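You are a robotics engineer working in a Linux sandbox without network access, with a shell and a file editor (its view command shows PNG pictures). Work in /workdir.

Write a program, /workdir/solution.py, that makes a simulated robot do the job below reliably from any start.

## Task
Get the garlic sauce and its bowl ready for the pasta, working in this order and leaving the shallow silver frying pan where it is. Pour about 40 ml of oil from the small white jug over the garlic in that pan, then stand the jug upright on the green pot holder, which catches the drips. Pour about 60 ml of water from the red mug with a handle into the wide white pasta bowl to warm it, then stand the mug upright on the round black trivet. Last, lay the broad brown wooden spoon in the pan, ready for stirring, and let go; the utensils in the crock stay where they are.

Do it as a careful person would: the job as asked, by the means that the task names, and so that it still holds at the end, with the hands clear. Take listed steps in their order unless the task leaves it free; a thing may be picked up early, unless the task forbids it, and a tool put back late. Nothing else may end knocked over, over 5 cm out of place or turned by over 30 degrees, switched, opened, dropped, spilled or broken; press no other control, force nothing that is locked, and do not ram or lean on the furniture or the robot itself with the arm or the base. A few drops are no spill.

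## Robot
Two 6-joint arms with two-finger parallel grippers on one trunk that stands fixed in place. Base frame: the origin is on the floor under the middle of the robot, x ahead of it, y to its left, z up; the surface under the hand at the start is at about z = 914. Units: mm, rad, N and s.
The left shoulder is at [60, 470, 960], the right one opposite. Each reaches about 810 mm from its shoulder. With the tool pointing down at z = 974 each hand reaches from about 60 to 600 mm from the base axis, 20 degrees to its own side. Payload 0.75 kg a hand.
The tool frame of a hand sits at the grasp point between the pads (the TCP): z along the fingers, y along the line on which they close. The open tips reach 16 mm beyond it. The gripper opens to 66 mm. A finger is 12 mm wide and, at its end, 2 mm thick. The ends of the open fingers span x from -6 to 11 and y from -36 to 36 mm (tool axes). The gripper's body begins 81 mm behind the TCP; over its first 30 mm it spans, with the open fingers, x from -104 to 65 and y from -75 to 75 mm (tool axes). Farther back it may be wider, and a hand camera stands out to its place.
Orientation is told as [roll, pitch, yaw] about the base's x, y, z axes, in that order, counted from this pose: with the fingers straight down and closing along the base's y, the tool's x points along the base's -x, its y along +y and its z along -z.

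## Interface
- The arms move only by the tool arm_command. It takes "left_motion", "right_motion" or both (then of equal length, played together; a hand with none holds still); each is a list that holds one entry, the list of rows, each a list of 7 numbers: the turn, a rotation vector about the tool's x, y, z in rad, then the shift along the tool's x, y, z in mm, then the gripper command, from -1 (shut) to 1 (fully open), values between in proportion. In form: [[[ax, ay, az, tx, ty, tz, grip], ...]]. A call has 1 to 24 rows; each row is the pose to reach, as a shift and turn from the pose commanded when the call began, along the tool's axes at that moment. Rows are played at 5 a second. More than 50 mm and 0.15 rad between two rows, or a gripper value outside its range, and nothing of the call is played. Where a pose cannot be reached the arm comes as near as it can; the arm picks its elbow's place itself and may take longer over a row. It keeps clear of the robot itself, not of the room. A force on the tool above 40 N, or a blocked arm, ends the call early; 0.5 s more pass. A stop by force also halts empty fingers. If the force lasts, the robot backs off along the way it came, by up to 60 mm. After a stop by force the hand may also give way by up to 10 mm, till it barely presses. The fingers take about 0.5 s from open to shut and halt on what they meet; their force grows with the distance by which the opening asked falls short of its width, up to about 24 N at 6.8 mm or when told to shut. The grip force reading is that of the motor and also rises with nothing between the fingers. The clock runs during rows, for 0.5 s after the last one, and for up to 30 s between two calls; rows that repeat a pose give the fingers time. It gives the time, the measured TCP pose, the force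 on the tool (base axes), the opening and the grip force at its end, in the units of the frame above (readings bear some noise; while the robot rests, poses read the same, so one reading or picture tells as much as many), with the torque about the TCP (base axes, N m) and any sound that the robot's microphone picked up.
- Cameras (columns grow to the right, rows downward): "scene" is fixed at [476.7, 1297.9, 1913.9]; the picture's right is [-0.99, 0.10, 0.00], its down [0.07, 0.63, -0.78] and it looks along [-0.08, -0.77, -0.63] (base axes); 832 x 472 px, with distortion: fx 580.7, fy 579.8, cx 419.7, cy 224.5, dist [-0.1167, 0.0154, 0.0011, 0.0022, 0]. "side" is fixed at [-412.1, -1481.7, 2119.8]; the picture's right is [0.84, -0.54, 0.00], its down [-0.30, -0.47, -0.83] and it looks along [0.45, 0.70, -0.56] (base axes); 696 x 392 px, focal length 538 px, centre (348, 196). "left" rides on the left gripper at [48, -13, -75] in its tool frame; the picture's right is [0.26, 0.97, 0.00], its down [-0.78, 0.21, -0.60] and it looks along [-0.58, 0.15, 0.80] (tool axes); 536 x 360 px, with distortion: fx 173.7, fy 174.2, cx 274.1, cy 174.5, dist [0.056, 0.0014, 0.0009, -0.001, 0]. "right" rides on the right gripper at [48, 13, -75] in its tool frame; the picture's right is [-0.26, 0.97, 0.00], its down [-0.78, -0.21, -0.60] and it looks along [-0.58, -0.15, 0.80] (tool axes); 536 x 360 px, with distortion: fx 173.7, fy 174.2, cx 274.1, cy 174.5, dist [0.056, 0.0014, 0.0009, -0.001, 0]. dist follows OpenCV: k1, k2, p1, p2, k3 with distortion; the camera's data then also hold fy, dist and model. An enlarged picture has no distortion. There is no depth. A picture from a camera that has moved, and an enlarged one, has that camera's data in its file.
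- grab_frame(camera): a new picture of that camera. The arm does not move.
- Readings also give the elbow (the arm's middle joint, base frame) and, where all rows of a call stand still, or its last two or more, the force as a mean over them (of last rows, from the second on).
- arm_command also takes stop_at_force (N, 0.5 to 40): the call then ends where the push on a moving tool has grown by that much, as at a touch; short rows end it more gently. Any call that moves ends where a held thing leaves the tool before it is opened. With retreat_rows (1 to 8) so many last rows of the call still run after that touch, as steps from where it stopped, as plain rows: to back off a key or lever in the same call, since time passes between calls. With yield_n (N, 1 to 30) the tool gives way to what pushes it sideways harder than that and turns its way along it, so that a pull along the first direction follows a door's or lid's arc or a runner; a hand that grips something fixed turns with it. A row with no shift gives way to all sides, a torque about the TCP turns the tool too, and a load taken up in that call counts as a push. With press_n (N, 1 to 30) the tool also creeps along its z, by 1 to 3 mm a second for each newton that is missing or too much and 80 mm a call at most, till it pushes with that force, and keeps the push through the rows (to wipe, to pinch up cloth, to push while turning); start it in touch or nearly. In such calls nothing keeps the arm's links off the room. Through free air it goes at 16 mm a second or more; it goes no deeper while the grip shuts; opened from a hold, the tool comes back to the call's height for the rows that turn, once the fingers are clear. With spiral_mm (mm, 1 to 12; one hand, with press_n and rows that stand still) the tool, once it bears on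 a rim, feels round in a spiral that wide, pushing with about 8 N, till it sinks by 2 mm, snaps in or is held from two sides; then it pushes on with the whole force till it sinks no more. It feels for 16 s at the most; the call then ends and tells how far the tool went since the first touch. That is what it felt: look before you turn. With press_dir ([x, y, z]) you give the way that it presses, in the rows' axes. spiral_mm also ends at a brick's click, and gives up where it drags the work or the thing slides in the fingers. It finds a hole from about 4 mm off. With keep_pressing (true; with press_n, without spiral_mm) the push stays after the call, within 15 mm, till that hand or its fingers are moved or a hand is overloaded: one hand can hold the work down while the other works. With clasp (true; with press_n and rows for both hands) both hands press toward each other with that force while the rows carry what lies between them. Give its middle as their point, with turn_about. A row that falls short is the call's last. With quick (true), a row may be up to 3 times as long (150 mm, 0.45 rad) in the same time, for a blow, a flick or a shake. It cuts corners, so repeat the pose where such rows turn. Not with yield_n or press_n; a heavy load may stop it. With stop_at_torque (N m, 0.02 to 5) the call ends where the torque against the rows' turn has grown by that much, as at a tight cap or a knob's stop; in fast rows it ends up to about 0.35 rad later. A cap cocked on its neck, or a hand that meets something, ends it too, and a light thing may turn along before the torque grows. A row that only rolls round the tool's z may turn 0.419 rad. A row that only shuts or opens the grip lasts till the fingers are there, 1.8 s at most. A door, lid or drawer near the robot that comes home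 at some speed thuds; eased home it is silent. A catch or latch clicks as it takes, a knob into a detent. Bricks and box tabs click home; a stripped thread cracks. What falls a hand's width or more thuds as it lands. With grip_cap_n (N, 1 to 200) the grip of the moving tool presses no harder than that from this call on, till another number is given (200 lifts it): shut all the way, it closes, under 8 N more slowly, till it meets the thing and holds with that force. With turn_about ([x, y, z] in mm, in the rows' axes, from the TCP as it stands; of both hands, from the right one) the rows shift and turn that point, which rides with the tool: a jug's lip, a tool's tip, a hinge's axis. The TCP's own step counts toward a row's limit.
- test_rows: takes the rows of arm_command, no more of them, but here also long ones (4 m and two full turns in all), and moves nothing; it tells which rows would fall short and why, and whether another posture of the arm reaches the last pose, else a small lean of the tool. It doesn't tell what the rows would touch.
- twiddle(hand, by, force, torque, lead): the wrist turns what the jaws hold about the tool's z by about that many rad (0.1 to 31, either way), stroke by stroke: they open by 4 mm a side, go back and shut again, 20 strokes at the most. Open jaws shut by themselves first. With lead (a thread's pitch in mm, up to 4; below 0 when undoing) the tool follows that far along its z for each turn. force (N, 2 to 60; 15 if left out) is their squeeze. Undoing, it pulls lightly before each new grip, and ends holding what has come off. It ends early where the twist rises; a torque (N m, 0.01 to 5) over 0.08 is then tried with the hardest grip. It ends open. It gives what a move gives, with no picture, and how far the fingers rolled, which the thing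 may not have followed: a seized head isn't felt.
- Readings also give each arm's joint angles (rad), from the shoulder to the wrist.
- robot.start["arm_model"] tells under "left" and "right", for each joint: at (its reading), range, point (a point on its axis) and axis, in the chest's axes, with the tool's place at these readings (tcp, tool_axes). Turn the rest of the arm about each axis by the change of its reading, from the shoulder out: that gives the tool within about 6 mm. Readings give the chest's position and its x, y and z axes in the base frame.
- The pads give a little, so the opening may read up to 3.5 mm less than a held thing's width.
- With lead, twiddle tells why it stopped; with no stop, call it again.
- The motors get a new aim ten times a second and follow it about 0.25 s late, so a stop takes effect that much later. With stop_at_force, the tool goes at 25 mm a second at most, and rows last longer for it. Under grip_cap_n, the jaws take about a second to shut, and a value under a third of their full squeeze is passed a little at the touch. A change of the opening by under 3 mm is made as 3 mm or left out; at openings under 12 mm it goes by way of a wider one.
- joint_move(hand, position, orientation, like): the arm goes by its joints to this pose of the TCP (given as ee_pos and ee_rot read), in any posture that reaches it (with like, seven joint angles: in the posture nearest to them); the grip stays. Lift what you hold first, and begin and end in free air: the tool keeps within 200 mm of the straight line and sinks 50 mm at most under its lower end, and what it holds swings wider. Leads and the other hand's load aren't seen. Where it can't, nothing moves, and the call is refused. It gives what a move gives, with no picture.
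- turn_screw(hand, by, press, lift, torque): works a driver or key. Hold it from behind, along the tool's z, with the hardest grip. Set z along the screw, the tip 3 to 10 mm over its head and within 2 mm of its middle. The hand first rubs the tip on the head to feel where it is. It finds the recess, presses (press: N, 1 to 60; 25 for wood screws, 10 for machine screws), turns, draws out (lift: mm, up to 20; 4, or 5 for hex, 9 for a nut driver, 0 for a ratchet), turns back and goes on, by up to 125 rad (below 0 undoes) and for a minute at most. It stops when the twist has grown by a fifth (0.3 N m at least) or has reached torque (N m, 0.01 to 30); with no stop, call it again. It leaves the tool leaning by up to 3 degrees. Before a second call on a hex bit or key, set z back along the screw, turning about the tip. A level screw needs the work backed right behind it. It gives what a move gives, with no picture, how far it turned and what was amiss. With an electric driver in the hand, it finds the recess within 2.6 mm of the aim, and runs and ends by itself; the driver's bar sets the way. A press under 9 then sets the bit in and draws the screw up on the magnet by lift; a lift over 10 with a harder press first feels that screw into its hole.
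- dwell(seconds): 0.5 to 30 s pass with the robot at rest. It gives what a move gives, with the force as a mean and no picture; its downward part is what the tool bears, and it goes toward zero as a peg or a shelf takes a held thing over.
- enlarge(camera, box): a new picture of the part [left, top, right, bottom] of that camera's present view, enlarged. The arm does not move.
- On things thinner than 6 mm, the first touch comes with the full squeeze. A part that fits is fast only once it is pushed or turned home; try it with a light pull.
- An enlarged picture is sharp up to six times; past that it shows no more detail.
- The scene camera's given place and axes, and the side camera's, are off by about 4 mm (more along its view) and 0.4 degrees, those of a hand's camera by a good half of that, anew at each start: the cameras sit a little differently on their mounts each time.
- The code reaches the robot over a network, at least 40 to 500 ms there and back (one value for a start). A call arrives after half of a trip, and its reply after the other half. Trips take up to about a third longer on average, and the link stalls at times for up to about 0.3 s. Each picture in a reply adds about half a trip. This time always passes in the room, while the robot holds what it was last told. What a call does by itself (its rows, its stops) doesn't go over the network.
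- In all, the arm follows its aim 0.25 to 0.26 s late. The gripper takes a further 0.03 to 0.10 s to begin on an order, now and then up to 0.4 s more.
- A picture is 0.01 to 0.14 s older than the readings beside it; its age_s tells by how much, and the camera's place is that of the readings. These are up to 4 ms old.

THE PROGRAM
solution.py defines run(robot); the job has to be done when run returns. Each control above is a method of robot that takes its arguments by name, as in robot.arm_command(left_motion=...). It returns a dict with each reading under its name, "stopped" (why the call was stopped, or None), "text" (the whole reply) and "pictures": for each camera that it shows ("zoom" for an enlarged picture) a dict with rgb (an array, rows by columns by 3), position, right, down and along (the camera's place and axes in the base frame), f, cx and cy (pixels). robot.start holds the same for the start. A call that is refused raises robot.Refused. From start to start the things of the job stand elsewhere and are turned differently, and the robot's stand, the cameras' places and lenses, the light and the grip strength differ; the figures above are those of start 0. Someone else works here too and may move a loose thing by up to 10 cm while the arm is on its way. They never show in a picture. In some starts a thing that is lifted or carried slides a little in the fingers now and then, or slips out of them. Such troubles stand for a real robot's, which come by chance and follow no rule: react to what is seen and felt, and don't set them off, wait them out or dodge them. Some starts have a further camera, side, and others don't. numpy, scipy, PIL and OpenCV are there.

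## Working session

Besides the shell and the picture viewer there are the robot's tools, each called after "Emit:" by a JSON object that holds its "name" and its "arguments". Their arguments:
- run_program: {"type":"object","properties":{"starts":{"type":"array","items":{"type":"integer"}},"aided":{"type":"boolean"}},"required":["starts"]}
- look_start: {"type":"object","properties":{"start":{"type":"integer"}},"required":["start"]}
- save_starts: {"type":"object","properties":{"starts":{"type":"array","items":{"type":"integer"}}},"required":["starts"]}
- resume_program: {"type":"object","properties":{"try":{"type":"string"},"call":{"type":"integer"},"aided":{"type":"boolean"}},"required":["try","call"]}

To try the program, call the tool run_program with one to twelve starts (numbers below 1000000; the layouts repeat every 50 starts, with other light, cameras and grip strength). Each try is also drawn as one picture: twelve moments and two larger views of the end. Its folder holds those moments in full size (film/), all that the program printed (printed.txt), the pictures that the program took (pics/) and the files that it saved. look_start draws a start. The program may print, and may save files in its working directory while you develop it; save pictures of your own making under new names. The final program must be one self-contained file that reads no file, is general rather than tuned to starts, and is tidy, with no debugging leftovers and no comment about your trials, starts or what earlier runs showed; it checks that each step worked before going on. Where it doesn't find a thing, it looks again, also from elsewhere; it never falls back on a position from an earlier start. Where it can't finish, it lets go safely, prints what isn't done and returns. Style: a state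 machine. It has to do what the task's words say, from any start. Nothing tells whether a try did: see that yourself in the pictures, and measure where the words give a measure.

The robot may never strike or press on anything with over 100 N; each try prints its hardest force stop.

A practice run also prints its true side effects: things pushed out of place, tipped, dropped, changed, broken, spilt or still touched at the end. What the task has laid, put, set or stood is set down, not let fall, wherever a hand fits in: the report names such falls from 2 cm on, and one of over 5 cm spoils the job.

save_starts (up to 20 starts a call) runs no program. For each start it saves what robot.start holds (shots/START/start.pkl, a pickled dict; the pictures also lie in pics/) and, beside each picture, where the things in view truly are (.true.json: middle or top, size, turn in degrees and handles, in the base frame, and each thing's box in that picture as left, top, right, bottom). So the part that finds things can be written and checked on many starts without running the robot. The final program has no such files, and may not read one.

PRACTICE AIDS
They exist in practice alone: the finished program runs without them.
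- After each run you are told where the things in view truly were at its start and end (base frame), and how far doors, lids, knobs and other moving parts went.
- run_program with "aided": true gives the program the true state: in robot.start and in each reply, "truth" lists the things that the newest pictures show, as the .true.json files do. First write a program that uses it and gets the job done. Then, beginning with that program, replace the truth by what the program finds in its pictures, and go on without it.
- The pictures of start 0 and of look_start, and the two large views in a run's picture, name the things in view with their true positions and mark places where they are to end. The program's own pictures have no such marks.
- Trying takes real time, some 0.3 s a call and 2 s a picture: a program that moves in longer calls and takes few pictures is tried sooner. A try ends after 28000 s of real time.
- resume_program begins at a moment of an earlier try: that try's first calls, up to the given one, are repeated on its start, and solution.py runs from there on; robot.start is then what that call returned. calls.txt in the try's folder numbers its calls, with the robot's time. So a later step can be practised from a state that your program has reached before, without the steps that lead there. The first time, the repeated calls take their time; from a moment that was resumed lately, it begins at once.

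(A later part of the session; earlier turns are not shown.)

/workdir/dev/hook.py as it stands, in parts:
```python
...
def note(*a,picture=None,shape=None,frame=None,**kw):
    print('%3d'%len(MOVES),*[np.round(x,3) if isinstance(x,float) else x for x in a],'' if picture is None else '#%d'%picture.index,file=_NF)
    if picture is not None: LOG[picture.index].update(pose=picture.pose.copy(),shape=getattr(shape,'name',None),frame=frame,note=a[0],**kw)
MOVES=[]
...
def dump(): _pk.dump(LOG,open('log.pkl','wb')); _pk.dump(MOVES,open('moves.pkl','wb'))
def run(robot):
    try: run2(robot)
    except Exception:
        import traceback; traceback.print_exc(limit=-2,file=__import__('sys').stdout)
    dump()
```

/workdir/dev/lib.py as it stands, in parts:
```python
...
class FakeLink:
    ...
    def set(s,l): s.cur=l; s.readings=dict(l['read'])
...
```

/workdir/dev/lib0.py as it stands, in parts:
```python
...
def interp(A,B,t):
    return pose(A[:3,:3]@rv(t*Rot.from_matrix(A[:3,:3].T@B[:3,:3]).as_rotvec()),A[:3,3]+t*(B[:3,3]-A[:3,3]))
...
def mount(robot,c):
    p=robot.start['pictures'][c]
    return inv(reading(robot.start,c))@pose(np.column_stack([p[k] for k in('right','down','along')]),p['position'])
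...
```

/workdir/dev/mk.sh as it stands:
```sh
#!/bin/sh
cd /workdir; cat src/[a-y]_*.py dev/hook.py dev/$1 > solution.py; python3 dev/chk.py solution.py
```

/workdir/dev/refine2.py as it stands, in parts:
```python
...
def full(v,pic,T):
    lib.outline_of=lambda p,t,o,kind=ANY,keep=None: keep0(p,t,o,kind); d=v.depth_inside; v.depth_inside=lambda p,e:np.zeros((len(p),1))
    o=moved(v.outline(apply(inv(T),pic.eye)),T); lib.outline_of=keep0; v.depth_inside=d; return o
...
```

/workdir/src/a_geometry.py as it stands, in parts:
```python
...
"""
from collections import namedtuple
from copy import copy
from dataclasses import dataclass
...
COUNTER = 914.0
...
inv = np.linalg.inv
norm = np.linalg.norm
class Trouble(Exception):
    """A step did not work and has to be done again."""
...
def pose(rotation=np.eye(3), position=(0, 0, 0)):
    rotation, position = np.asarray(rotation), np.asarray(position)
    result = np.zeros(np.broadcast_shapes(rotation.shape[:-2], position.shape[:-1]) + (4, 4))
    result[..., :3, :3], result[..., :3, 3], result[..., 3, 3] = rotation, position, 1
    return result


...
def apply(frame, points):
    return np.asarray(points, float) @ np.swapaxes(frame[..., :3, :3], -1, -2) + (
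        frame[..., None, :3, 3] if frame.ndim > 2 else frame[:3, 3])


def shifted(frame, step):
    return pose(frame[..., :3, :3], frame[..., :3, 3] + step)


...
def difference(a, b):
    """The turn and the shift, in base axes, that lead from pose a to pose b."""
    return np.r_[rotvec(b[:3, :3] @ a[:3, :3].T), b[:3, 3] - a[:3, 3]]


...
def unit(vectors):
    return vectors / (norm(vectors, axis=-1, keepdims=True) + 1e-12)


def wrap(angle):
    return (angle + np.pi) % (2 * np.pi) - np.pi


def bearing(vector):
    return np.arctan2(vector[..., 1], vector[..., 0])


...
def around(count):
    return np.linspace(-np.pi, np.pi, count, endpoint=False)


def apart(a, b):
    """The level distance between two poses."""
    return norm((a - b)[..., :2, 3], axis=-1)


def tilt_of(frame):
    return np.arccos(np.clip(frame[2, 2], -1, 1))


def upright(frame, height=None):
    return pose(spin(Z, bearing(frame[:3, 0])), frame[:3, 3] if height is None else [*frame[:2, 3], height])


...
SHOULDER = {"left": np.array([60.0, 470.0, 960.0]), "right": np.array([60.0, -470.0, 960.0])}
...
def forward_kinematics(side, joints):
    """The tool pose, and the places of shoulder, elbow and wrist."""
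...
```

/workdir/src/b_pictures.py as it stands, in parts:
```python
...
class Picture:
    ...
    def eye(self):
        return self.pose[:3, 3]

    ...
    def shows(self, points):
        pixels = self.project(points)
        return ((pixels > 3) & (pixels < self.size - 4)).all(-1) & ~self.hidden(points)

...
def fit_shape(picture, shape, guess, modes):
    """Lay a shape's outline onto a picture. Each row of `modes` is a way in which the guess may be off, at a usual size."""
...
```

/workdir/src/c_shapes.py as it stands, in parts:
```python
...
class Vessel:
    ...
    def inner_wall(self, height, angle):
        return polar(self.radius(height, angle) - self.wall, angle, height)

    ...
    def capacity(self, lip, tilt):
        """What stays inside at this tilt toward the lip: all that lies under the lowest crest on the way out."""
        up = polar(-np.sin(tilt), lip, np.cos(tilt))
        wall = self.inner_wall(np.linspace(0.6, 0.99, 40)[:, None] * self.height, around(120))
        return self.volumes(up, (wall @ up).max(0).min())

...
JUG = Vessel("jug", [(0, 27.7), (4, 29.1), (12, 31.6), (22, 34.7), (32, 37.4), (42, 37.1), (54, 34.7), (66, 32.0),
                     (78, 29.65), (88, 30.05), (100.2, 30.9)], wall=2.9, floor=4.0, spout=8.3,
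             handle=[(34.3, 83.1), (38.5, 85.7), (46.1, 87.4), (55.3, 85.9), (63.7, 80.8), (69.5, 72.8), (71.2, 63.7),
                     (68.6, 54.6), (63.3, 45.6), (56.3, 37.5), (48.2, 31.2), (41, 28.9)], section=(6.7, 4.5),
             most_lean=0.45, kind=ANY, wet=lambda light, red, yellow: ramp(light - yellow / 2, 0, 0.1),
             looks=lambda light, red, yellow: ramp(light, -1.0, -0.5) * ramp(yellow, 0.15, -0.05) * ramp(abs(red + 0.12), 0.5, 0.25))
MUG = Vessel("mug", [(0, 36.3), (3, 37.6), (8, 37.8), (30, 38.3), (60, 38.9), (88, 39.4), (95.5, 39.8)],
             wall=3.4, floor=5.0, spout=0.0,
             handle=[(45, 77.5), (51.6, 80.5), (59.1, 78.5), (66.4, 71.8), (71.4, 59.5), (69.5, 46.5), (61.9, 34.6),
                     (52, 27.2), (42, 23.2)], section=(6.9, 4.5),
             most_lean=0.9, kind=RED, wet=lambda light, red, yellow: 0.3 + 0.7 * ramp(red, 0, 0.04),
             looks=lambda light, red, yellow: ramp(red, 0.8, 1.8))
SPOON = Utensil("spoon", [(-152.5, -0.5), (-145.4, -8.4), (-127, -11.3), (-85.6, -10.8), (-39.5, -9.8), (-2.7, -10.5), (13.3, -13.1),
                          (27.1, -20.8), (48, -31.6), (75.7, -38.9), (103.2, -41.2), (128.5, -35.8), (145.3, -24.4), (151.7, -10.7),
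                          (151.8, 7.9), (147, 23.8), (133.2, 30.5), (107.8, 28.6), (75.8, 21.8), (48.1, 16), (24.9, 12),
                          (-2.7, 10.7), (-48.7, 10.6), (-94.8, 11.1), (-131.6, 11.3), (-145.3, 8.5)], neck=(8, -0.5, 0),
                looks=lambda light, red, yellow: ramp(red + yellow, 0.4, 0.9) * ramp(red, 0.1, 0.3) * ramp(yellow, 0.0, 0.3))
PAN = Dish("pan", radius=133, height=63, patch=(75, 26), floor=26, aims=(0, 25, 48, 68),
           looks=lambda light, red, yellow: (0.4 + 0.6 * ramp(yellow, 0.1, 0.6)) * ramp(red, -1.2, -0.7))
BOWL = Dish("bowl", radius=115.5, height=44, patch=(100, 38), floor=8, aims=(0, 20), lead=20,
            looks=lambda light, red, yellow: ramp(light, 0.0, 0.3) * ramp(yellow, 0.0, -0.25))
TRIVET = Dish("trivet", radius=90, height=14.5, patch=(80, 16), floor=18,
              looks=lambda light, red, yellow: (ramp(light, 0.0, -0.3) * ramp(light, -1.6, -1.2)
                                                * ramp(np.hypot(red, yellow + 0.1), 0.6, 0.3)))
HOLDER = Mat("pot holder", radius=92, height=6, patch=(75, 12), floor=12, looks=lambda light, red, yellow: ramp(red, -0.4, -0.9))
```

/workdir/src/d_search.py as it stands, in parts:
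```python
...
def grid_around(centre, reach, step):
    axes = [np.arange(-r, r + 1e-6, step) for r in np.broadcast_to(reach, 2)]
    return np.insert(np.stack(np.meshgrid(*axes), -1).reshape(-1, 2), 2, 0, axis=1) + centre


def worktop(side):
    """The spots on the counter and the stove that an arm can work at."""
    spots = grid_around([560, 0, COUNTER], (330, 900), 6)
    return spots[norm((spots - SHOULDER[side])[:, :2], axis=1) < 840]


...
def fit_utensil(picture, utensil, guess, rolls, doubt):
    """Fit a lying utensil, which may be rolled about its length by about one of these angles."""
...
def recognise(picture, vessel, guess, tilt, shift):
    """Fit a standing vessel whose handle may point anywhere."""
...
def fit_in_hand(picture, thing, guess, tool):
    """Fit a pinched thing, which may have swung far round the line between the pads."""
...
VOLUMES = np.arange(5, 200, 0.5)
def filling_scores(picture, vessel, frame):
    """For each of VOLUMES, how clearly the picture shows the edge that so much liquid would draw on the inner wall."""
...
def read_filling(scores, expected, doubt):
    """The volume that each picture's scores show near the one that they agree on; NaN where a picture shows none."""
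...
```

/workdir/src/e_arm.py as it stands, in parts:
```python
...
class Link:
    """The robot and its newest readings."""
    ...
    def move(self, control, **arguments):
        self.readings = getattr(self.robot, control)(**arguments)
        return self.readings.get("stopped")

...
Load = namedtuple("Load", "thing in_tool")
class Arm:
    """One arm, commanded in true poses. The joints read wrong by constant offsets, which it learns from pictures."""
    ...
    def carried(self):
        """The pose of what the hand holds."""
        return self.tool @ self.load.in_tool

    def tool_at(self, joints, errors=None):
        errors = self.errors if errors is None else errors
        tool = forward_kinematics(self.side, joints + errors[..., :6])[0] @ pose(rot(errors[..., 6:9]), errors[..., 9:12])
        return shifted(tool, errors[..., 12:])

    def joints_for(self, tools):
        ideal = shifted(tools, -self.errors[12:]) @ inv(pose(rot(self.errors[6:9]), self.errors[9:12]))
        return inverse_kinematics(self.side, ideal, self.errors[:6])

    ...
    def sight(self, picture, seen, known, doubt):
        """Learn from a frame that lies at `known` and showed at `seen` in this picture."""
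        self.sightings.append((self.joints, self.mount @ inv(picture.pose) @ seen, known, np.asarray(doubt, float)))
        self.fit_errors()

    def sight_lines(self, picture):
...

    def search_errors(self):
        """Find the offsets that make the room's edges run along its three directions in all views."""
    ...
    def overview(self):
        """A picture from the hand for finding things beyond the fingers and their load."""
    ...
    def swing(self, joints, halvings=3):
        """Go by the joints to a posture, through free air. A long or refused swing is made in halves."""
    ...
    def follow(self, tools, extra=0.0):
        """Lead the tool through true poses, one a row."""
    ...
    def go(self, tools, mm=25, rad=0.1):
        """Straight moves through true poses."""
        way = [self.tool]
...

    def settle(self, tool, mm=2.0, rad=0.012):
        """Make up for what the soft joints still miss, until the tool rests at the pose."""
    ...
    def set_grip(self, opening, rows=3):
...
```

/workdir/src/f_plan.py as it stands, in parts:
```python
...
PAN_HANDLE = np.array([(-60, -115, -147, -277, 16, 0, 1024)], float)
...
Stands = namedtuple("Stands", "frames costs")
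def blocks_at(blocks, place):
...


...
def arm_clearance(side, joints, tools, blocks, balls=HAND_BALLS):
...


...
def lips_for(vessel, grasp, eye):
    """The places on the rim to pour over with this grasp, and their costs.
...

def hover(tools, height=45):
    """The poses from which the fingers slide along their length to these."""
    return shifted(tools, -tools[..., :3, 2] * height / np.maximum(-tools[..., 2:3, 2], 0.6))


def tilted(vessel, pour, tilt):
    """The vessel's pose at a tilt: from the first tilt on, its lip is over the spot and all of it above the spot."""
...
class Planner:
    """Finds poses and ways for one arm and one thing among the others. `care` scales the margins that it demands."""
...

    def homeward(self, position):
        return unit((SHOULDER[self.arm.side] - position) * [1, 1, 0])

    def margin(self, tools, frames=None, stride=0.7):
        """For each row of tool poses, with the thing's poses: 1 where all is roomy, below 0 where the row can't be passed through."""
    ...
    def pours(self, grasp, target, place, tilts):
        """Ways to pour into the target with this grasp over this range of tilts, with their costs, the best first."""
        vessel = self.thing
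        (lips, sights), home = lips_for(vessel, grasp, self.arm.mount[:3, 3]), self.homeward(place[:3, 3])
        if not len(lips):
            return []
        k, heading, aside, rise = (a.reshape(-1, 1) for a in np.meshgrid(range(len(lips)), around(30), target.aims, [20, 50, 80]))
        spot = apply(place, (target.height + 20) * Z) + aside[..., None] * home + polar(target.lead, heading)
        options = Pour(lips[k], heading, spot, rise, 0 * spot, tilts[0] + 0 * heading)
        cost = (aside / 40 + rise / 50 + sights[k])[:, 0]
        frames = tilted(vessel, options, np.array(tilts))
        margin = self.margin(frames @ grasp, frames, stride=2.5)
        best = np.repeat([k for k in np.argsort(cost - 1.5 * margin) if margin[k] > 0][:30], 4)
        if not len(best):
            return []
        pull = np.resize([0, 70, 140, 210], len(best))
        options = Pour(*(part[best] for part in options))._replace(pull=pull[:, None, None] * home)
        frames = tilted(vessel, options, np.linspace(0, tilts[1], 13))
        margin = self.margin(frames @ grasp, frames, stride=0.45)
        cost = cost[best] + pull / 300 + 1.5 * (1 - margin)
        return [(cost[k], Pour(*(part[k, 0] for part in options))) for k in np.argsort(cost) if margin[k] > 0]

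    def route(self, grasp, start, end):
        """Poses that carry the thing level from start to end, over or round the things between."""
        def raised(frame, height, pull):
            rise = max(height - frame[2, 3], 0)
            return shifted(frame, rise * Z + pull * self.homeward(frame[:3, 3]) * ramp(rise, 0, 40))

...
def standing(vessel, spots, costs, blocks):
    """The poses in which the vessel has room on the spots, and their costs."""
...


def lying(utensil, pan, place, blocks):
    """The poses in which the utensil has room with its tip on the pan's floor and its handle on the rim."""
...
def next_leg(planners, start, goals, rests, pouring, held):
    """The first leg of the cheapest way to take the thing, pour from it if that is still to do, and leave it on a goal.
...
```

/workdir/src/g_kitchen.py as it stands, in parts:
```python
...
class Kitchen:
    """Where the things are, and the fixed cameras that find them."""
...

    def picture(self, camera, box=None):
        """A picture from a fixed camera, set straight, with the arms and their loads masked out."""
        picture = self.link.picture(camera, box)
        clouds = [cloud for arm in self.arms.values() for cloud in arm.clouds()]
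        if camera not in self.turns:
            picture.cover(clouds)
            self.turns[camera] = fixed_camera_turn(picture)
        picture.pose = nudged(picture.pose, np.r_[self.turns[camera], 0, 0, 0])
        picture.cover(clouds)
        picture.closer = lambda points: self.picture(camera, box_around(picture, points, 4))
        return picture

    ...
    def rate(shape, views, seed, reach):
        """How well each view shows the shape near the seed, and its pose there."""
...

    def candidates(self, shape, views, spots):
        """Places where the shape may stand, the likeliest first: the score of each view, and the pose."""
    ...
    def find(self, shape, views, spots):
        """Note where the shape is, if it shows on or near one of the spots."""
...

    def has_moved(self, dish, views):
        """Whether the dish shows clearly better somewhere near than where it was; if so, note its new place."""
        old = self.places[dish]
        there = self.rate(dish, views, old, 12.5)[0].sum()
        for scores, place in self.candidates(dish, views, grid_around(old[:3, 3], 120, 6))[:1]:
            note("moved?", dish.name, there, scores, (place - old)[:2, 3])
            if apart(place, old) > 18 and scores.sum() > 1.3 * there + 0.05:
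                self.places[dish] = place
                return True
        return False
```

```bash
cd /workdir; export OMP_NUM_THREADS=1; cat > src/h_cook.py <<'EOF'
# ---------------------------------------------------------------- skills

# Postures, as joint angles: out of the way, five views that set all joints differently, and views over the worktop.
PARK = np.array([-1.5, -0.6, 1.7, 0, 1.7, 0])
VIEWS = np.array([[0.1, -0.45, 1.55, 0, 1.4, 0], [0.75, -0.3, 1.35, 0.6, 1.75, 1.3], [0.65, -0.3, 1.35, -0.6, 1.75, -1.5],
                  [0.5, -0.45, 1.6, 0.1, 1.1, 2.9], [0.9, -0.25, 1.45, -0.3, 1.0, -2.6]])
LOOKOUTS = np.array([[waist, lift, 1.1 - lift, 0, 1.65, 0] for waist, lift in ((0.1, -0.3), (0.6, -0.3), (-0.4, -0.3), (1.0, -0.2), (0.25, 0))])
GAUGE_TILTS, POUR_TILTS = (0.3, 0.6, 0.9), (1.02, 1.47)
OPENING, LIFT = 33, 45


class Cook:
    """What the robot can do. Each skill raises Trouble if it does not work out."""

    def __init__(self, robot):
        self.link = Link(robot)
        self.arms = {side: Arm(self.link, side) for side in SHOULDER}
        self.kitchen = Kitchen(self.link, self.arms)
        self.places = self.kitchen.places

    # with empty hands

    def calibrate(self, arm):
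        arm.line_views.clear()
        for joints in VIEWS:
            arm.swing(joints)
            arm.sight_lines(arm.picture())
        arm.search_errors()
        arm.swing(PARK)

    def travel(self, arm, joints):
        """Swing to a posture, by way of high ones if the direct way is not free."""
        def high(posture):
            return np.r_[posture[0], -0.45, 1.45, posture[3], min(posture[4], 1.7), posture[5]]

        start, blocks = arm.joints, self.kitchen.blocks()
        if abs(joints - start).max() < 0.06:
            return
        for way in ([joints], [high(joints), joints], [high(start), joints], [high(start), high(joints), joints]):
            postures = np.concatenate([np.linspace(a, b, 30) for a, b in zip([start] + way, way)])
            free = arm_clearance(arm.side, postures, arm.tool_at(postures), blocks)
            if (free > np.minimum(35, np.where(np.arange(len(free)) < len(free) / 2, free[0], free[-1]) - 3)).all():
                break
        for posture in way:
            arm.swing(posture)

    def back_off(self, arm):
        """Let go of whatever is between the fingers, and draw them out from among the things."""
        arm.load = None
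        if 2 < arm.gap < OPENING - 3:
            arm.set_grip(OPENING, 5)
        for height in (70, 45):
            if arm.tool[2, 3] < COUNTER + 160 and arm.joints_for(hover(arm.tool, height))[1] > 0:
                return arm.go(hover(arm.tool, height), mm=8)

    def search(self, shape, side):
        """Look for a thing from one lookout after the other, with the hand's camera and the fixed ones."""
        arm = self.arms[side]
        for joints in LOOKOUTS:
            self.travel(arm, joints)
            views = [arm.overview()] + ([] if isinstance(shape, Utensil) else self.kitchen.views())
            if self.kitchen.find(shape, views, worktop(side)):
                return
        raise Trouble(f"the {shape.name} was not found")

    def look_at(self, arm, thing, doubt):
        """Measure a resting thing with the hand's camera; its pose as seen from this hand."""
        place, tool = self.places[thing], arm.tool
        picture = arm.picture(apply(place, thing.hull))
        if isinstance(thing, Utensil):
            fit = fit_utensil(picture, thing, place, [0], doubt)
        elif doubt > 8:
            fit = recognise(picture, thing, place, 0.03, doubt)
        else:
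            fit = fit_shape(picture, thing, place, np.diag([0.012, 0.012, 0.05, doubt, doubt, 0.7 * doubt]))
        note("look", thing.name, "support %.2f" % fit.support, "shift", difference(place, fit.pose) * [57, 57, 57, 1, 1, 1], picture=picture, shape=thing, frame=fit.pose)
        if fit.support < 0.3:
            del self.places[thing]
            raise Trouble(f"the {thing.name} is not where it was")
        if isinstance(thing, Vessel):
            arm.sight(picture, fit.pose, upright(fit.pose, place[2, 3]), [0.02, 0.02, 1, 50, 50, 3])
        seen = arm.tool @ inv(tool) @ fit.pose
        self.places[thing] = upright(seen, place[2, 3]) if isinstance(thing, Vessel) else seen
        return seen

    def approach(self, leg):
        planner, tool = leg.planner, self.places[leg.planner.thing] @ leg.grasp
        heights = [h for h in (130, 105, 80) if planner.margin(np.array([[hover(tool, h), hover(tool)]]))[0] > 0] + [55]
        self.travel(planner.arm, planner.arm.joints_for(hover(tool, heights[0] + 8))[0])
        self.look_at(planner.arm, planner.thing, 12)

    def take(self, leg):
        """Steer the fingers to the grasp by sight, and shut them."""
        arm, thing = leg.planner.arm, leg.planner.thing
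        seen = self.places[thing]
        arm.set_grip(OPENING)
        for height in (50, 0) if isinstance(thing, Vessel) else (50, 22, 0):
            for _ in range(4):
                arm.go(hover(seen @ leg.grasp, height), mm=12)
                arm.settle(hover(seen @ leg.grasp, height))
                seen = self.look_at(arm, thing, 4)
                miss = difference(arm.tool, hover(seen @ leg.grasp, height))
                note("miss", miss * [57, 57, 57, 1, 1, 1], self.link.readings[arm.side + "_contact_force"])
                if norm(miss[3:]) < 2.5 + height / 30 and norm(miss[:3]) < 0.035:
                    break
        if norm(miss[3:]) > 9:
            raise Trouble(f"the fingers did not get round the {thing.name}")
        arm.set_grip(0, 5)
        note("gap", arm.gap)
        if not thing.gaps[0] < arm.gap < thing.gaps[1]:
            raise Trouble(f"the fingers missed the {thing.name}")
        arm.load = Load(thing, inv(arm.tool) @ seen)

    # with a load

    @staticmethod
    def holds(arm):
        return arm.load is not None and arm.gap > arm.load.thing.gaps[0] / 2

    def feel(self, arm):
        """Measure how the held thing lies in the fingers."""
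        thing, frame, tool = arm.load.thing, arm.carried, arm.tool
        if not self.holds(arm):
            raise Trouble(f"the {thing.name} slipped out of the fingers")
        picture = arm.picture()
        fit = fit_in_hand(picture, thing, frame, tool)
        note("in hand", "support %.2f" % fit.support, difference(np.eye(4), inv(frame) @ fit.pose)[:3] * 57, "tip", apply(inv(fit.pose) @ tool, 7 * Z), "tilt %.1f gap %.1f" % (np.degrees(tilt_of(fit.pose)), arm.gap), picture=picture, shape=thing, frame=fit.pose)
        if fit.support > 0.2:
            arm.load = Load(thing, inv(tool) @ fit.pose)

    def lift(self, arm):
        """Lift the thing gently off its place, square to it, and see how it hangs."""
        up = arm.carried[:3, 2] * np.sign(arm.carried[2, 2])
        arm.go(shifted(arm.tool, LIFT * up), mm=5)
        self.feel(arm)

    def carry(self, planner, end):
        arm = planner.arm
        for care in planner.care - np.array([0, 0.3, 0.6]):
            frames = Planner(arm, planner.thing, planner.blocks, care).route(inv(arm.load.in_tool), level(planner.thing, arm.carried), end)
            if frames is not None:
                arm.follow(frames @ inv(arm.load.in_tool))
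                return self.feel(arm)
        raise Trouble(f"no way was found for the {planner.thing.name}")

    def tip(self, arm, pour, tilt, speed=0.07):
        """Tilt the held vessel along the pour's path, let it come to rest, and see how it hangs."""
        now = tilt_of(arm.carried)
        tilts = np.linspace(now, tilt, int(abs(tilt - now) / speed) + 2)[1:]
        arm.follow(tilted(arm.load.thing, pour, np.r_[tilts, [tilt] * 3]) @ inv(arm.load.in_tool))
        self.feel(arm)

    def gauge(self, arm, pour, expected, doubt):
        """Read the held vessel's filling at each of GAUGE_TILTS."""
        vessel, scores = arm.load.thing, {}
        for tilt in sorted(GAUGE_TILTS, reverse=bool(tilt_of(arm.carried) > GAUGE_TILTS[1])):
            self.tip(arm, pour, tilt)
            picture = arm.picture(apply(arm.carried, vessel.inner_wall(np.array([[20], [70]]), around(12)).reshape(-1, 3)))
            scores[tilt] = filling_scores(picture, vessel, arm.carried)
            note("gauge", tilt, VOLUMES[scores[tilt].argmax()], scores[tilt].max(), picture=picture, shape=vessel, frame=arm.carried)
        return read_filling([scores[tilt] for tilt in GAUGE_TILTS], expected, doubt)

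    def pour_down_to(self, arm, pour, capacity):
        """Tilt the vessel until it has this capacity left, or as near as the range allows; the capacity reached."""
        tilts = np.linspace(*POUR_TILTS, 60)
        capacities = np.array([arm.load.thing.capacity(pour.lip, tilt) for tilt in tilts])
        tilt = np.interp(-capacity, -capacities, tilts)
        self.tip(arm, pour, tilts[0])
        self.tip(arm, pour, tilt - 0.04, 0.025)
        self.tip(arm, pour, tilt, 0.025)
        self.link.move("dwell", seconds=3)
        note("PEAK", np.degrees(tilt), np.degrees(tilt_of(arm.carried)))
        self.tip(arm, pour, tilts[0])
        return np.interp(tilt, tilts, capacities)

    def lower(self, arm, frame, deepest=25):
        """Lower the held thing until it rests, which should be in this pose. The soft arm then lags behind its aim."""
        tool = frame @ inv(arm.load.in_tool)
        arm.go(shifted(tool, 10 * Z), mm=5)
        for depth in np.arange(-7, deepest, 3):
            before = arm.tool[2, 3]
            arm.follow([shifted(tool, -depth * Z)] * 2)
            height = arm.tool[2, 3] - tool[2, 3]
            note("lower", depth, (arm.tool - tool)[:3, 3], self.link.readings[arm.side + "_contact_force"])
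            if height + depth > 3.5 + max(height, 0) / 2 and before - arm.tool[2, 3] < 1.5:
                return arm.follow([arm.tool] * 2)
        raise Trouble(f"nothing was felt under the {arm.load.thing.name}")

    def set_down(self, arm, frame):
        thing = arm.load.thing
        self.lower(arm, frame)
        self.feel(arm)
        if norm(np.cross(arm.carried[:3, 2], frame[:3, 2])) > (0.15 if isinstance(thing, Vessel) else 0.5):
            raise Trouble(f"the {thing.name} does not rest level")
        self.places[thing] = upright(arm.carried, frame[2, 3]) if isinstance(thing, Vessel) else arm.carried
        self.back_off(arm)


def level(thing, frame):
    return upright(frame) if isinstance(thing, Vessel) else frame


EOF
cat > src/i_program.py <<'EOF'
# ---------------------------------------------------------------- the state machine

class State(Enum):
    CALIBRATE = auto()
    SURVEY = auto()
    PLAN = auto()
    APPROACH = auto()
    TAKE = auto()
    CARRY = auto()
    GAUGE = auto()
    POUR = auto()
    PLACE = auto()
    RECOVER = auto()
    GIVE_UP = auto()
    END = auto()


@dataclass
class Dose:
    """A pour, and what is known of it so far. Volumes are those that the gauge reads."""
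    liquid: str
    target: Dish
    amount: float
    usual: float                # the filling to expect
    clings: float               # what stays in the vessel beyond its capacity
    full: np.ndarray = None     # the readings before the first round
    capacity: float = None      # that of a round whose outcome is still to be read
    poured: float = 0.0
    rounds: int = 0

    @property
    def done(self):
        return self.poured > self.amount - 3 and self.capacity is None or self.rounds > 4

    def read(self, readings):
        """Take in what the gauge shows. Where it shows nothing, the reckoning stands."""
        seen = readings[np.isfinite(readings)]
        if self.full is None:
            self.full = np.nan_to_num(readings, nan=np.median(seen) if len(seen) else self.usual)
        elif len(seen):
            self.poured = np.nanmedian(self.full - readings)
            if self.capacity is not None:
                self.clings = np.clip(self.full.mean() - self.poured - self.capacity, -10, 30)
        self.capacity = None


@dataclass
class Job:
    """What is to be done with one thing, and the arm on its side."""
    thing: object
    side: str
    goal: Dish
    dose: Dose = None

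    @property
    def pours(self):
        return self.dose is not None and not self.dose.done


class Program:
    PATIENCE = 10    # troubles and changes of plan, for each job

    def __init__(self, robot):
        self.cook = Cook(robot)
        self.arms, self.kitchen, self.places = self.cook.arms, self.cook.kitchen, self.cook.places
        self.jobs = [Job(JUG, "left", HOLDER, Dose("oil", PAN, 40, usual=102, clings=13)),
                     Job(MUG, "left", TRIVET, Dose("water", BOWL, 60, usual=117, clings=13)),
                     Job(SPOON, "right", PAN)]
        self.job, self.leg, self.calibrated, self.setbacks = self.jobs[0], None, set(), Counter()

    def run(self):
        state = State.CALIBRATE
        while state is not State.END:
            note("STATE", state.name, self.job.thing.name)
            try:
                state = getattr(self, state.name.lower())()
            except (Trouble, self.cook.link.robot.Refused) as trouble:
                print(f"{state.name}: {trouble}")
                state = self.again(State.RECOVER)
        for job in self.jobs:
            if job.dose and job.dose.poured < 0.8 * job.dose.amount:
                print(f"Not done: {job.dose.poured:.0f} of {job.dose.amount} ml of {job.dose.liquid} are in the {job.dose.target.name}.")
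            if not self.is_on_goal(job):
                print(f"Not done: the {job.thing.name} is not known to rest on the {job.goal.name}.")

    def again(self, state):
        self.setbacks[self.job.thing] += 1
        return state if self.setbacks[self.job.thing] <= self.PATIENCE else State.GIVE_UP

    @property
    def arm(self):
        """The arm of the present leg."""
        return self.leg.planner.arm if self.leg else self.arms[self.job.side]

    def is_on_goal(self, job):
        if job.thing not in self.places or job.goal not in self.places or self.arm.load and self.arm.load.thing is job.thing:
            return False
        place, goal = self.places[job.thing], self.places[job.goal]
        if isinstance(job.thing, Vessel):
            return apart(place, goal) < 55
        blade = place @ pose(position=110 * X)
        return apart(blade, goal) < 90 and blade[2, 3] < COUNTER + job.goal.height

    def has_moved(self, dish):
        return self.kitchen.has_moved(dish, self.kitchen.views() + [self.arm.overview()])

    # the states

    def calibrate(self):
        """Learn each arm's errors while the other is parked."""
        self.arms["right"].swing(PARK)
        for side, arm in self.arms.items():
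            if side not in self.calibrated:
                self.cook.calibrate(arm)
                self.calibrated.add(side)
        return State.SURVEY

    def survey(self):
        """With the arms out of the way, see where the things are, and take up the first job that is open."""
        self.park()
        views = self.kitchen.views()
        for shape in (PAN, BOWL, TRIVET, HOLDER, MUG, JUG):
            side = "right" if shape is PAN else "left"
            if shape in self.places:
                self.kitchen.has_moved(shape, views)
            elif not self.kitchen.find(shape, views, worktop(side)):
                self.cook.search(shape, side)
                self.park()
        open_jobs = [job for job in self.jobs if job.pours or not self.is_on_goal(job)]
        if not open_jobs:
            return State.END
        self.job, self.leg = open_jobs[0], None
        if self.job.thing not in self.places:
            self.cook.search(self.job.thing, self.job.side)
        return State.SURVEY if self.is_on_goal(self.job) and not self.job.pours else State.PLAN

    def plan(self):
        """Choose the next leg. Narrower margins and changes of grasp are for when nothing else will do."""
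        job, load = self.job, self.arm.load
        blocks, start = self.kitchen.blocks(job.thing), level(job.thing, self.arm.carried) if load else self.places[job.thing]
        arms = sorted(self.arms.values(), key=lambda arm: arm is not self.arm)
        goals, rests = self.kitchen.goals(job.thing, job.goal, job.side), self.kitchen.rests(job.thing)
        pouring = (job.dose.target, self.places[job.dose.target], POUR_TILTS) if job.pours else None
        least, best = np.inf, None
        for care, regrasps in ((1, 0), (0.5, 0), (0, 0), (1, 1), (0.5, 1), (0, 1), (-0.5, 0), (-0.5, 1)):
            penalty = (3 if load else 6) * (1 - care)
            if penalty + 7 * regrasps + 4 < least and (len(rests.frames) or not regrasps):
                planners = [Planner(arm, job.thing, blocks, care) for arm in arms[:1 + regrasps]]
                cost, leg = next_leg(planners, start, goals, Stands(*(part[:len(part) * regrasps] for part in rests)), pouring,
                                     inv(load.in_tool) if load else None)
                note("plan", care, regrasps, cost, describe(leg))
                if cost + penalty < least:
                    least, best = cost + penalty, leg
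        if best is None:
            raise Trouble(f"no way was found for the {job.thing.name}")
        if best.planner.arm is not self.arm:
            self.park()
        self.leg = best
        return State.CARRY if load else State.APPROACH

    def approach(self):
        planned = self.places[self.job.thing]
        self.cook.approach(self.leg)
        change = difference(planned, self.places[self.job.thing])
        return State.TAKE if norm(change[:3]) < 0.15 and norm(change[3:]) < 18 else self.again(State.PLAN)

    def take(self):
        self.cook.take(self.leg)
        self.cook.lift(self.arm)
        return State.PLAN

    def carry(self):
        """Carry the thing to where it pours or is set down, and make sure that its destination is still there."""
        job, leg = self.job, self.leg
        self.cook.carry(leg.planner, tilted(job.thing, leg.pour, 0.0) if leg.pour else shifted(leg.place, LIFT * Z))
        if self.has_moved(job.dose.target if leg.pour else job.goal):
            return self.again(State.PLAN)
        return State.GAUGE if leg.pour else State.PLACE

    def gauge(self):
        dose = self.job.dose
        expected = dose.usual if dose.full is None else dose.full.mean() - dose.poured
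        readings = self.cook.gauge(self.arm, self.leg.pour, expected, 30 if dose.capacity is None else 10)
        dose.read(readings)
        note("DOSE", readings, dose.poured, dose.clings)
        if not dose.done:
            return State.POUR
        self.cook.tip(self.arm, self.leg.pour, 0.0)
        return State.PLAN

    def pour(self):
        """One round of pouring. The first aims a little short, since too much can't be taken back."""
        dose = self.job.dose
        if self.has_moved(dose.target):
            self.cook.tip(self.arm, self.leg.pour, 0.0)
            return self.again(State.PLAN)
        rest = dose.full.mean() - dose.amount + (0 if dose.rounds else 8)
        dose.rounds += 1
        dose.capacity = self.cook.pour_down_to(self.arm, self.leg.pour, rest - dose.clings)
        dose.poured = dose.full.mean() - dose.capacity - dose.clings
        return State.GAUGE

    def place(self):
        self.cook.set_down(self.arm, self.leg.place)
        self.cook.look_at(self.arm, self.job.thing, 12)
        return State.SURVEY if self.is_on_goal(self.job) else self.again(State.SURVEY)

    def recover(self):
        """Get back to a state from which to plan anew: the thing level in the hand, or the hands empty and clear."""
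        if len(self.calibrated) < len(self.arms):
            return State.CALIBRATE
        if self.cook.holds(self.arm):
            self.steady()
            return State.PLAN
        if self.arm.load:
            self.places.pop(self.job.thing, None)
        self.cook.back_off(self.arm)
        return State.SURVEY

    def give_up(self):
        """Put back what is still in the hand, or else set it down where it is, and clear the hands."""
        arm, place = self.arm, self.places.get(self.job.thing)
        if self.cook.holds(arm):
            with suppress(Trouble):
                self.steady()
                self.cook.carry(self.leg.planner, shifted(place, LIFT * Z))
            with suppress(Trouble):
                self.cook.lower(arm, shifted(level(self.job.thing, arm.carried), -15 * Z), arm.carried[2, 3] - COUNTER)
        with suppress(Trouble):
            self.cook.back_off(arm)
            self.park()
        return State.END

    # shared steps

    def park(self):
        for arm in self.arms.values():
            self.cook.travel(arm, PARK)

    def steady(self):
        """Bring the held thing level and clear of what is under it."""
        self.cook.feel(self.arm)
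        if self.leg.pour and tilt_of(self.arm.carried) > 0.2 and self.job.dose.rounds + (self.arm.carried[2, 3] > COUNTER + 55):
            self.cook.tip(self.arm, self.leg.pour, 0.0)
        elif self.arm.carried[2, 3] < COUNTER + (40 if isinstance(self.job.thing, Vessel) else 75):
            self.cook.lift(self.arm)


def run(robot):
    Program(robot).run()
EOF
python3 - <<'EOF'
def edit(path,*pairs):
    s=open(path).read()
    for a,b in pairs:
        assert s.count(a)==1,(path,a,s.count(a))
        s=s.replace(a,b)
    open(path,'w').write(s)
edit('src/a_geometry.py',("from collections import namedtuple\n","from collections import Counter, namedtuple\nfrom contextlib import suppress\n"))
edit('src/g_kitchen.py',('''    def picture(self, camera, box=None):''','''    def goals(self, thing, dish, side):
        """The poses in which the thing may be left on or in the dish; a vessel may stand a little nearer to the arm."""
        place = self.places[dish]
        if isinstance(thing, Utensil):
            return lying(thing, dish, place, np.array(self.blocks(thing, dish).tolist() + blocks_at(PAN_HANDLE, place)))
        steps = np.array([0, 18, 35])
        spots = apply(place, dish.floor * Z) + np.outer(steps, homeward(side, place[:3, 3]))
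        return standing(thing, spots, steps / 15, self.blocks(thing))

    def rests(self, thing):
        """The poses on the free counter beside the stove, where both arms may reach a vessel."""
        spots = apply(self.stove, [(x, y, 0) for x in (-135, -80, -20, 40) for y in (200, 260)])
        gaps = np.min([apart(pose(position=spots), self.places[mat]) - 1.2 * mat.reach for mat in (HOLDER, TRIVET)], axis=0)
        spots = spots[(gaps > 42) & isinstance(thing, Vessel)]
        return standing(thing, spots, np.zeros(len(spots)), self.blocks(thing)) if len(spots) else Stands(np.zeros((0, 4, 4)), np.zeros(0))

    def picture(self, camera, box=None):'''),
('''    def has_moved(self, dish, views):
        """Whether the dish shows clearly better somewhere near than where it was; if so, note its new place."""
        old = self.places[dish]
        there = self.rate(dish, views, old, 12.5)[0].sum()
        for scores, place in self.candidates(dish, views, grid_around(old[:3, 3], 120, 6))[:1]:
            note("moved?", dish.name, there, scores, (place - old)[:2, 3])
            if apart(place, old) > 18 and scores.sum() > 1.3 * there + 0.05:
                self.places[dish] = place
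                return True
        return False
''','''    def has_moved(self, shape, views):
        """Whether the thing shows clearly better somewhere near than where it was; if so, note its new place."""
        old = self.places[shape]
        spots, there = grid_around(old[:3, 3], 120, 6), self.rate(shape, views, old, 12.5)[0].sum()
        for scores, place in self.candidates(shape, views, spots)[:1]:
            note("moved?", shape.name, there, scores, (place - old)[:2, 3])
            if apart(place, old) > 18 and scores.sum() > 1.3 * there + 0.05:
                return self.find(shape, views, spots) and apart(self.places[shape], old) > 18
        return False
'''))
edit('src/f_plan.py',('''    def homeward(self, position):
        return unit((SHOULDER[self.arm.side] - position) * [1, 1, 0])

''',''),
("self.homeward(place[:3, 3])","homeward(self.arm.side, place[:3, 3])"),
("self.homeward(frame[:3, 3])","homeward(self.arm.side, frame[:3, 3])"),
("def hover(tools",'''def homeward(side, position):
    return unit((SHOULDER[side] - position) * [1, 1, 0])


def hover(tools'''))
s=open('dev/hook.py').read()
s=s.replace('''def run(robot):
    try: run2(robot)''','''def describe(p):
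    if p is None: return None
    G=p.grasp; v=p.planner.thing; txt='%5s '%p.planner.arm.side
    if v is SPOON: return txt+'axis %s cam %.0f place %s yaw %.0f'%(G[:3,2],apply(G,p.planner.arm.mount[:3,3])[0],p.place[:3,3],np.degrees(bearing(p.place[:3,0])))
    txt+='az %4.0f lean %.2f sight %.1f'%(np.degrees(bearing(G[:3,3])),np.arccos(-G[2,2]),lips_for(v,G,p.planner.arm.mount[:3,3])[1].min(initial=9))
    if p.pour: txt+=' lip %4.0f head %4.0f spot %s rise %.0f pull %3.0f'%(np.degrees(wrap(p.pour.lip-bearing(G[:3,3]))),np.degrees(p.pour.heading),p.pour.spot.round(),p.pour.rise,norm(p.pour.pull))
    return txt+' place %s'%p.place[:3,3].round()
run2=run
def run(robot):
    try: run2(robot)''').replace("print('%3d'%len(MOVES),","print('%3d %4.0f'%(len(MOVES),_time.process_time()),")
open('dev/hook.py','w').write(s)
EOF
cat dev/chk.py | head -30; echo > dev/none.py; cat > dev/e16.py <<'EOF'
def run2(robot):
    p=Program(robot); p.jobs=p.jobs[2:]; p.job=p.jobs[0]; p.run()
EOF
dev/mk.sh e16.py; cd dev; python3 - <<'EOF'
from lib import *
for q in np.vstack([LOOKOUTS,VIEWS[:1]]):
    T=forward_kinematics('right',q)[0]; print(T[:3,3],T[:3,2])
EOF
```

```text
import symtable,builtins,sys,ast
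src=open(sys.argv[1]).read(); top=symtable.symtable(src,'s','exec')
names={s.get_name() for s in top.get_symbols() if s.is_assigned() or s.is_imported() or s.is_namespace()}|set(dir(builtins))
used=set()
def walk(t):
    for s in t.get_symbols():
        if s.is_referenced() and (s.is_global() or t is top):
            used.add(s.get_name())
            if s.get_name() not in names: print('undefined',s.get_name(),'in',t.get_name())
    for c in t.get_children(): walk(c)
walk(top)
if 'run' not in names: print('no run')
if len(sys.argv)>2:
    print('unused',names-set(dir(builtins))-used)
    tree=ast.parse(src); attrs={n.attr for n in ast.walk(tree) if isinstance(n,ast.Attribute) and isinstance(n.ctx,ast.Load)}
    print('unused methods',{f.name for c in tree.body if isinstance(c,ast.ClassDef) for f in c.body if isinstance(f,ast.FunctionDef)}-attrs)
    print('unused attrs',{n.attr for n in ast.walk(tree) if isinstance(n,ast.Attribute) and isinstance(n.ctx,ast.Store)}-attrs)
[ 370.27 -438.87 1215.74] [ 0.38  0.04 -0.92]
[ 317.36 -293.93 1215.74] [ 0.31  0.22 -0.92]
[ 347.21 -591.43 1215.74] [ 0.35 -0.15 -0.92]
[ 244.98 -181.92 1217.39] [ 0.21  0.32 -0.92]
[ 450.62 -370.26 1211.54] [ 0.37  0.09 -0.92]
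[ 368.46 -439.05 1232.18] [ 0.6   0.06 -0.8 ]
```

```bash
cd /workdir; sed -i 's/1.1 - lift, 0, 1.65, 0\]/1.1 - lift, 0, 1.85, 0]/' src/h_cook.py; dev/mk.sh e16.py
```

```text
(no output)
```

Emit:
{"name": "run_program", "arguments": {"starts": [3], "aided": true}}

```text
start 3: the program ran to its end; ended at 142 s after 112 calls; force stops 0; side effects: none; picture: runs/031_start3/film.png
truly, at the start (base frame, mm): milk jug middle [357.0, 157.0, 964.0], turned -165.0 degrees; frying pan middle [429.0, -192.0, 978.0], turned -118.0 degrees; pot holder middle [410.0, 330.0, 920.0], turned -90.0 degrees; mug middle [535.0, 180.0, 961.0], turned -178.0 degrees; pasta bowl middle [408.0, 608.0, 936.0], turned -95.0 degrees; trivet middle [610.0, 330.0, 923.0], turned -90.0 degrees; wooden spoon middle [588.0, -494.0, 943.0], turned -90.0 degrees; burner grate middle [472.0, -538.0, 922.0], turned -90.0 degrees; front right burner knob middle [303.0, -519.0, 838.0], turned to 0.0 degrees (shut 0.0, open 165.0); back right burner knob middle [303.0, -619.0, 838.0], turned to 0.0 degrees (shut 0.0, open 165.0); oven knob middle [303.0, -317.0, 838.0], turned to 0.0 degrees (shut 0.0, open 265.0); stock pot lid middle [699.0, -538.0, 1094.0], turned 0.0 degrees; back left burner knob middle [303.0, -15.0, 838.0], turned to 0.0 degrees (shut 0.0, open 165.0); stock pot middle [699.0, -538.0, 1003.0], turned 0.0 degrees
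truly, at the end (base frame, mm): milk jug middle [357.0, 157.0, 964.0], turned -165.0 degrees; frying pan middle [429.0, -192.0, 978.0], turned -118.0 degrees; pot holder middle [410.0, 330.0, 920.0], turned -90.0 degrees; mug middle [535.0, 180.0, 961.0], turned -178.0 degrees; pasta bowl middle [408.0, 608.0, 936.0], turned -95.0 degrees; trivet middle [610.0, 330.0, 923.0], turned -90.0 degrees; wooden spoon middle [553.0, -478.0, 942.0], turned -67.0 degrees
truly, parts that move: front right burner knob turns from 0 (shut) to 165 (open) degrees: 0 at the start, 0 to 0 on the way, 0 at the end; back right burner knob turns from 0 (shut) to 165 (open) degrees: 0 at the start, 0 to 0 on the way, 0 at the end; oven knob turns from 0 (shut) to 265 (open) degrees: 0 at the start, 0 to 0 on the way, 0 at the end; back left burner knob turns from 0 (shut) to 165 (open) degrees: 0 at the start, 0 to 0 on the way, 0 at the end; front left burner knob turns from 0 (shut) to 165 (open) degrees: 0 at the start, 0 to 0 on the way, 0 at the end
PLAN: no way was found for the spoon
PLAN: no way was found for the spoon
PLAN: no way was found for the spoon
PLAN: no way was found for the spoon
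PLAN: no way was found for the spoon
PLAN: no way was found for the spoon
PLAN: no way was found for the spoon
PLAN: no way was found for the spoon
PLAN: no way was found for the spoon
PLAN: no way was found for the spoon
PLAN: no way was found for the spoon
Not done: the spoon is not known to rest on the pan.
```

```bash
cd /workdir; cut -c1-190 runs/031_start3/notes.txt
```

```text
  0    0 STATE CALIBRATE spoon 
 17    4 STATE SURVEY spoon 
 17    6 dish pan [0.19 0.34] [ 474.4  -108.77  914.  ] 
 17    7 dish bowl [0.42 0.62] [405.9  605.02 914.  ] 
 17    8 dish trivet [0.39 0.29] [610.   330.19 914.  ] 
 17    9 dish pot holder [0.37 0.34] [396.1  328.18 914.  ] 
 17   12 examine mug [551.99 172.28 914.  ] 0.494 [552.12 176.12 915.79] -178.679 
 17   15 examine jug [374.02 159.03 914.  ] 0.497 [373.02 155.38 913.72] -165.624 
 19   16 examine spoon [ 566. -492.  944.] 0.639 [ 576.99 -497.68  948.8 ] [-0.35  0.04  0.93] #17
 19   16 STATE PLAN spoon 
 19   16 plan 1 0 inf None 
 19   16 plan 0.5 0 inf None 
 19   17 plan 0 0 4.333 right axis [-0.43 -0.27 -0.86] cam 85 place [ 495.11 -186.06  971.34] yaw 105 
 19   17 STATE APPROACH spoon 
 20   17 look spoon support 0.55 shift [ 2.12 -1.45  2.44  5.1   6.8  -3.17] #18
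 20   17 STATE TAKE spoon 
 23   17 look spoon support 0.50 shift [ 0.04 -0.11  0.    0.56  0.72 -1.49] #19
 23   17 miss [-0.04  0.02 -0.19  1.44  0.99 -1.06] [15.5, 5.5, -1.2] 
 25   17 look spoon support 0.51 shift [-0.25 -0.12 -0.04  1.26 -0.44 -0.98] #20
 25   17 miss [-0.37 -0.19  0.14  0.91 -0.34  0.34] [-0.1, -1.0, -5.0] 
 29   18 look spoon support 0.44 shift [-0.48  0.59  0.89 -0.71 -1.11 -1.76] #21
 29   18 miss [-0.1   0.91  0.7  -2.58 -0.76 -4.18] [6.5, 1.8, 13.2] 
 33   18 look spoon support 0.40 shift [-0.03  0.48  0.24 -0.91 -0.62  0.28] #22
 33   18 miss [-0.02  1.15  0.14 -2.58 -1.41 -3.53] [16.8, 4.4, 12.7] 
 37   18 look spoon support 0.42 shift [-0.09 -0.05 -0.12 -0.39  0.   -0.33] #23
 37   18 miss [-0.2   0.42 -0.21 -1.93 -0.77 -3.84] [8.1, 5.0, 15.5] 
 41   18 look spoon support 0.40 shift [-0.06  0.14  0.33 -0.14 -0.95 -0.06] #24
 41   18 miss [ 0.2   0.69 -0.08 -1.75 -1.61 -3.73] [7.2, 0.4, 12.3] 
 42   18 gap 22.2 
 43   19 in hand support 0.20 [ 1.21 -8.55  2.88] tip [ 8.55 -3.33  1.25] tilt 20.9 gap 7.8 #25
 43   19 STATE PLAN spoon 
 43   19 plan 1 0 inf None 
 43   19 plan 0.5 0 inf None 
 43   19 plan 0 0 inf None 
 43   19 plan -0.5 0 inf None 
 43   19 STATE RECOVER spoon 
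 43   19 in hand support 0.13 [0.43 9.3  1.92] tip [ 8.41 -3.43  2.16] tilt 19.4 gap 7.8 #26
 44   19 in hand support 0.26 [ -1.01 -13.43  -6.28] tip [ 8.52 -2.62 -5.35] tilt 29.6 gap 7.8 #27
 44   19 STATE PLAN spoon 
 44   19 plan 1 0 inf None 
 44   19 plan 0.5 0 inf None 
 44   19 plan 0 0 inf None 
 44   19 plan -0.5 0 inf None 
 44   19 STATE RECOVER spoon 
 44   20 in hand support 0.22 [  5.11 -32.51   8.93] tip [ 8.73 -2.74 -2.19] tilt 55.3 gap 7.8 #28
 44   20 STATE PLAN spoon 
 44   20 plan 1 0 inf None 
 44   20 plan 0.5 0 inf None 
 44   20 plan 0 0 inf None 
 44   20 plan -0.5 0 inf None 
 44   20 STATE RECOVER spoon 
 44   20 in hand support 0.30 [  1.35 -12.02   5.52] tip [ 8.86 -3.81  1.15] tilt 65.6 gap 7.8 #29
 44   20 STATE PLAN spoon 
 44   20 plan 1 0 inf None 
 44   20 plan 0.5 0 inf None 
 44   20 plan 0 0 inf None 
 44   20 plan -0.5 0 inf None 
 44   20 STATE RECOVER spoon 
 44   21 in hand support 0.31 [ 0.   -0.03  1.15] tip [ 8.75 -5.04  2.49] tilt 65.6 gap 7.8 #30
 44   21 STATE PLAN spoon 
 44   21 plan 1 0 inf None 
 44   21 plan 0.5 0 inf None 
 44   21 plan 0 0 inf None 
 44   21 plan -0.5 0 inf None 
 44   21 STATE RECOVER spoon 
 44   21 in hand support 0.35 [-1.21  9.91 -2.93] tip [ 8.71 -5.09  1.98] tilt 57.3 gap 7.8 #31
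 44   21 STATE PLAN spoon 
 44   21 plan 1 0 inf None 
 44   21 plan 0.5 0 inf None 
 44   21 plan 0 0 inf None 
 44   21 plan -0.5 0 inf None 
 44   21 STATE RECOVER spoon 
 44   21 in hand support 0.30 [-0.74 -3.92  1.4 ] tip [ 8.9  -4.7   4.62] tilt 61.2 gap 7.8 #32
 44   21 STATE PLAN spoon 
 44   21 plan 1 0 inf None 
 44   21 plan 0.5 0 inf None 
 44   21 plan 0 0 inf None 
 44   21 plan -0.5 0 inf None 
 44   21 STATE RECOVER spoon 
 44   22 in hand support 0.30 [-1.08 -3.96  1.15] tip [ 9.18 -4.02  7.89] tilt 65.2 gap 7.8 #33
 44   22 STATE PLAN spoon 
 44   22 plan 1 0 inf None 
 44   22 plan 0.5 0 inf None 
 44   22 plan 0 0 inf None 
 44   22 plan -0.5 0 inf None 
 44   22 STATE RECOVER spoon 
 44   22 in hand support 0.32 [-0.46 -0.39 -0.01] tip [ 9.18 -3.47  7.99] tilt 65.7 gap 7.8 #34
 44   22 STATE PLAN spoon 
 44   22 plan 1 0 inf None 
 44   22 plan 0.5 0 inf None 
 44   22 plan 0 0 inf None 
 44   22 plan -0.5 0 inf None 
 44   22 STATE RECOVER spoon 
 44   23 in hand support 0.33 [-0.13 -0.11  0.24] tip [ 9.15 -3.49  8.39] tilt 65.9 gap 7.8 #35
 44   23 STATE PLAN spoon 
 44   23 plan 1 0 inf None 
 44   23 plan 0.5 0 inf None 
 44   23 plan 0 0 inf None 
 44   23 plan -0.5 0 inf None 
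 44   23 STATE RECOVER spoon 
 44   24 in hand support 0.32 [ 0.1   1.97 -0.72] tip [ 9.12 -3.19  6.39] tilt 64.1 gap 7.8 #36
 44   24 STATE PLAN spoon 
 44   24 plan 1 0 inf None 
 44   24 plan 0.5 0 inf None 
 44   24 plan 0 0 inf None 
 44   24 plan -0.5 0 inf None 
 44   24 STATE GIVE_UP spoon 
 44   24 in hand support 0.31 [ 0.02  1.09 -0.15] tip [ 9.09 -3.2   5.98] tilt 63.2 gap 7.8 #37
 46   24 lower -7.0 [0.86 1.49 3.95] [3.0, 0.3, 6.0] 
 47   24 lower -4.0 [0.38 1.14 2.43] [17.9, 3.9, -0.4] 
 48   24 lower -1.0 [-0.48  0.29  0.  ] [16.7, 3.2, 0.1] 
 49   24 lower 2.0 [-0.38  0.61 -0.61] [1.7, 1.7, 5.7] 
 50   24 lower 5.0 [-0.26  0.12 -7.62] [2.4, 0.4, 5.6] 
 51   24 lower 8.0 [-0.85  0.1  -8.64] [4.1, 2.0, 6.4] 
 52   24 lower 11.0 [ -0.29   0.34 -13.06] [2.4, 1.2, 7.6] 
 53   24 lower 14.0 [ -0.14   0.12 -16.39] [2.4, 1.9, 6.3] 
 54   24 lower 17.0 [  0.1    0.06 -19.81] [3.1, 0.9, 5.9] 
 55   24 lower 20.0 [ -0.1    0.39 -21.15] [4.0, 0.9, 2.1] 
 56   24 lower 23.0 [ -0.52   0.6  -25.56] [2.5, 1.2, 5.5] 
 57   24 lower 26.0 [  0.12   0.67 -28.89] [1.1, 0.3, 5.9] 
 58   24 lower 29.0 [  0.34   0.9  -29.99] [0.9, -0.2, 6.5] 
 59   24 lower 32.0 [  0.59   1.21 -34.84] [2.1, 0.2, 6.5] 
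 60   24 lower 35.0 [ -0.46  -0.26 -35.81] [4.4, -0.3, 4.3] 
 61   24 lower 38.0 [  0.29   0.71 -40.86] [2.4, 0.6, 5.4] 
 62   24 lower 41.0 [  0.49   0.63 -41.17] [9.6, 2.8, 1.7] 
 63   24 lower 44.0 [  0.24   0.88 -44.08] [1.7, 1.2, 5.7] 
 64   24 lower 47.0 [  0.09   0.43 -49.04] [3.8, 2.1, 6.7] 
 65   24 lower 50.0 [  0.36   0.71 -52.12] [2.1, -1.9, 5.4] 
 66   24 lower 53.0 [ -0.03  -0.09 -53.45] [3.6, 2.2, 1.6] 
 67   24 lower 56.0 [  0.8    0.51 -55.96] [4.9, 0.9, 9.1] 
 68   24 lower 59.0 [  1.21   0.5  -56.15] [3.2, 3.0, 11.2] 
 69   24 lower 62.0 [  1.61   0.58 -56.26] [1.9, 3.7, 12.9] 
```

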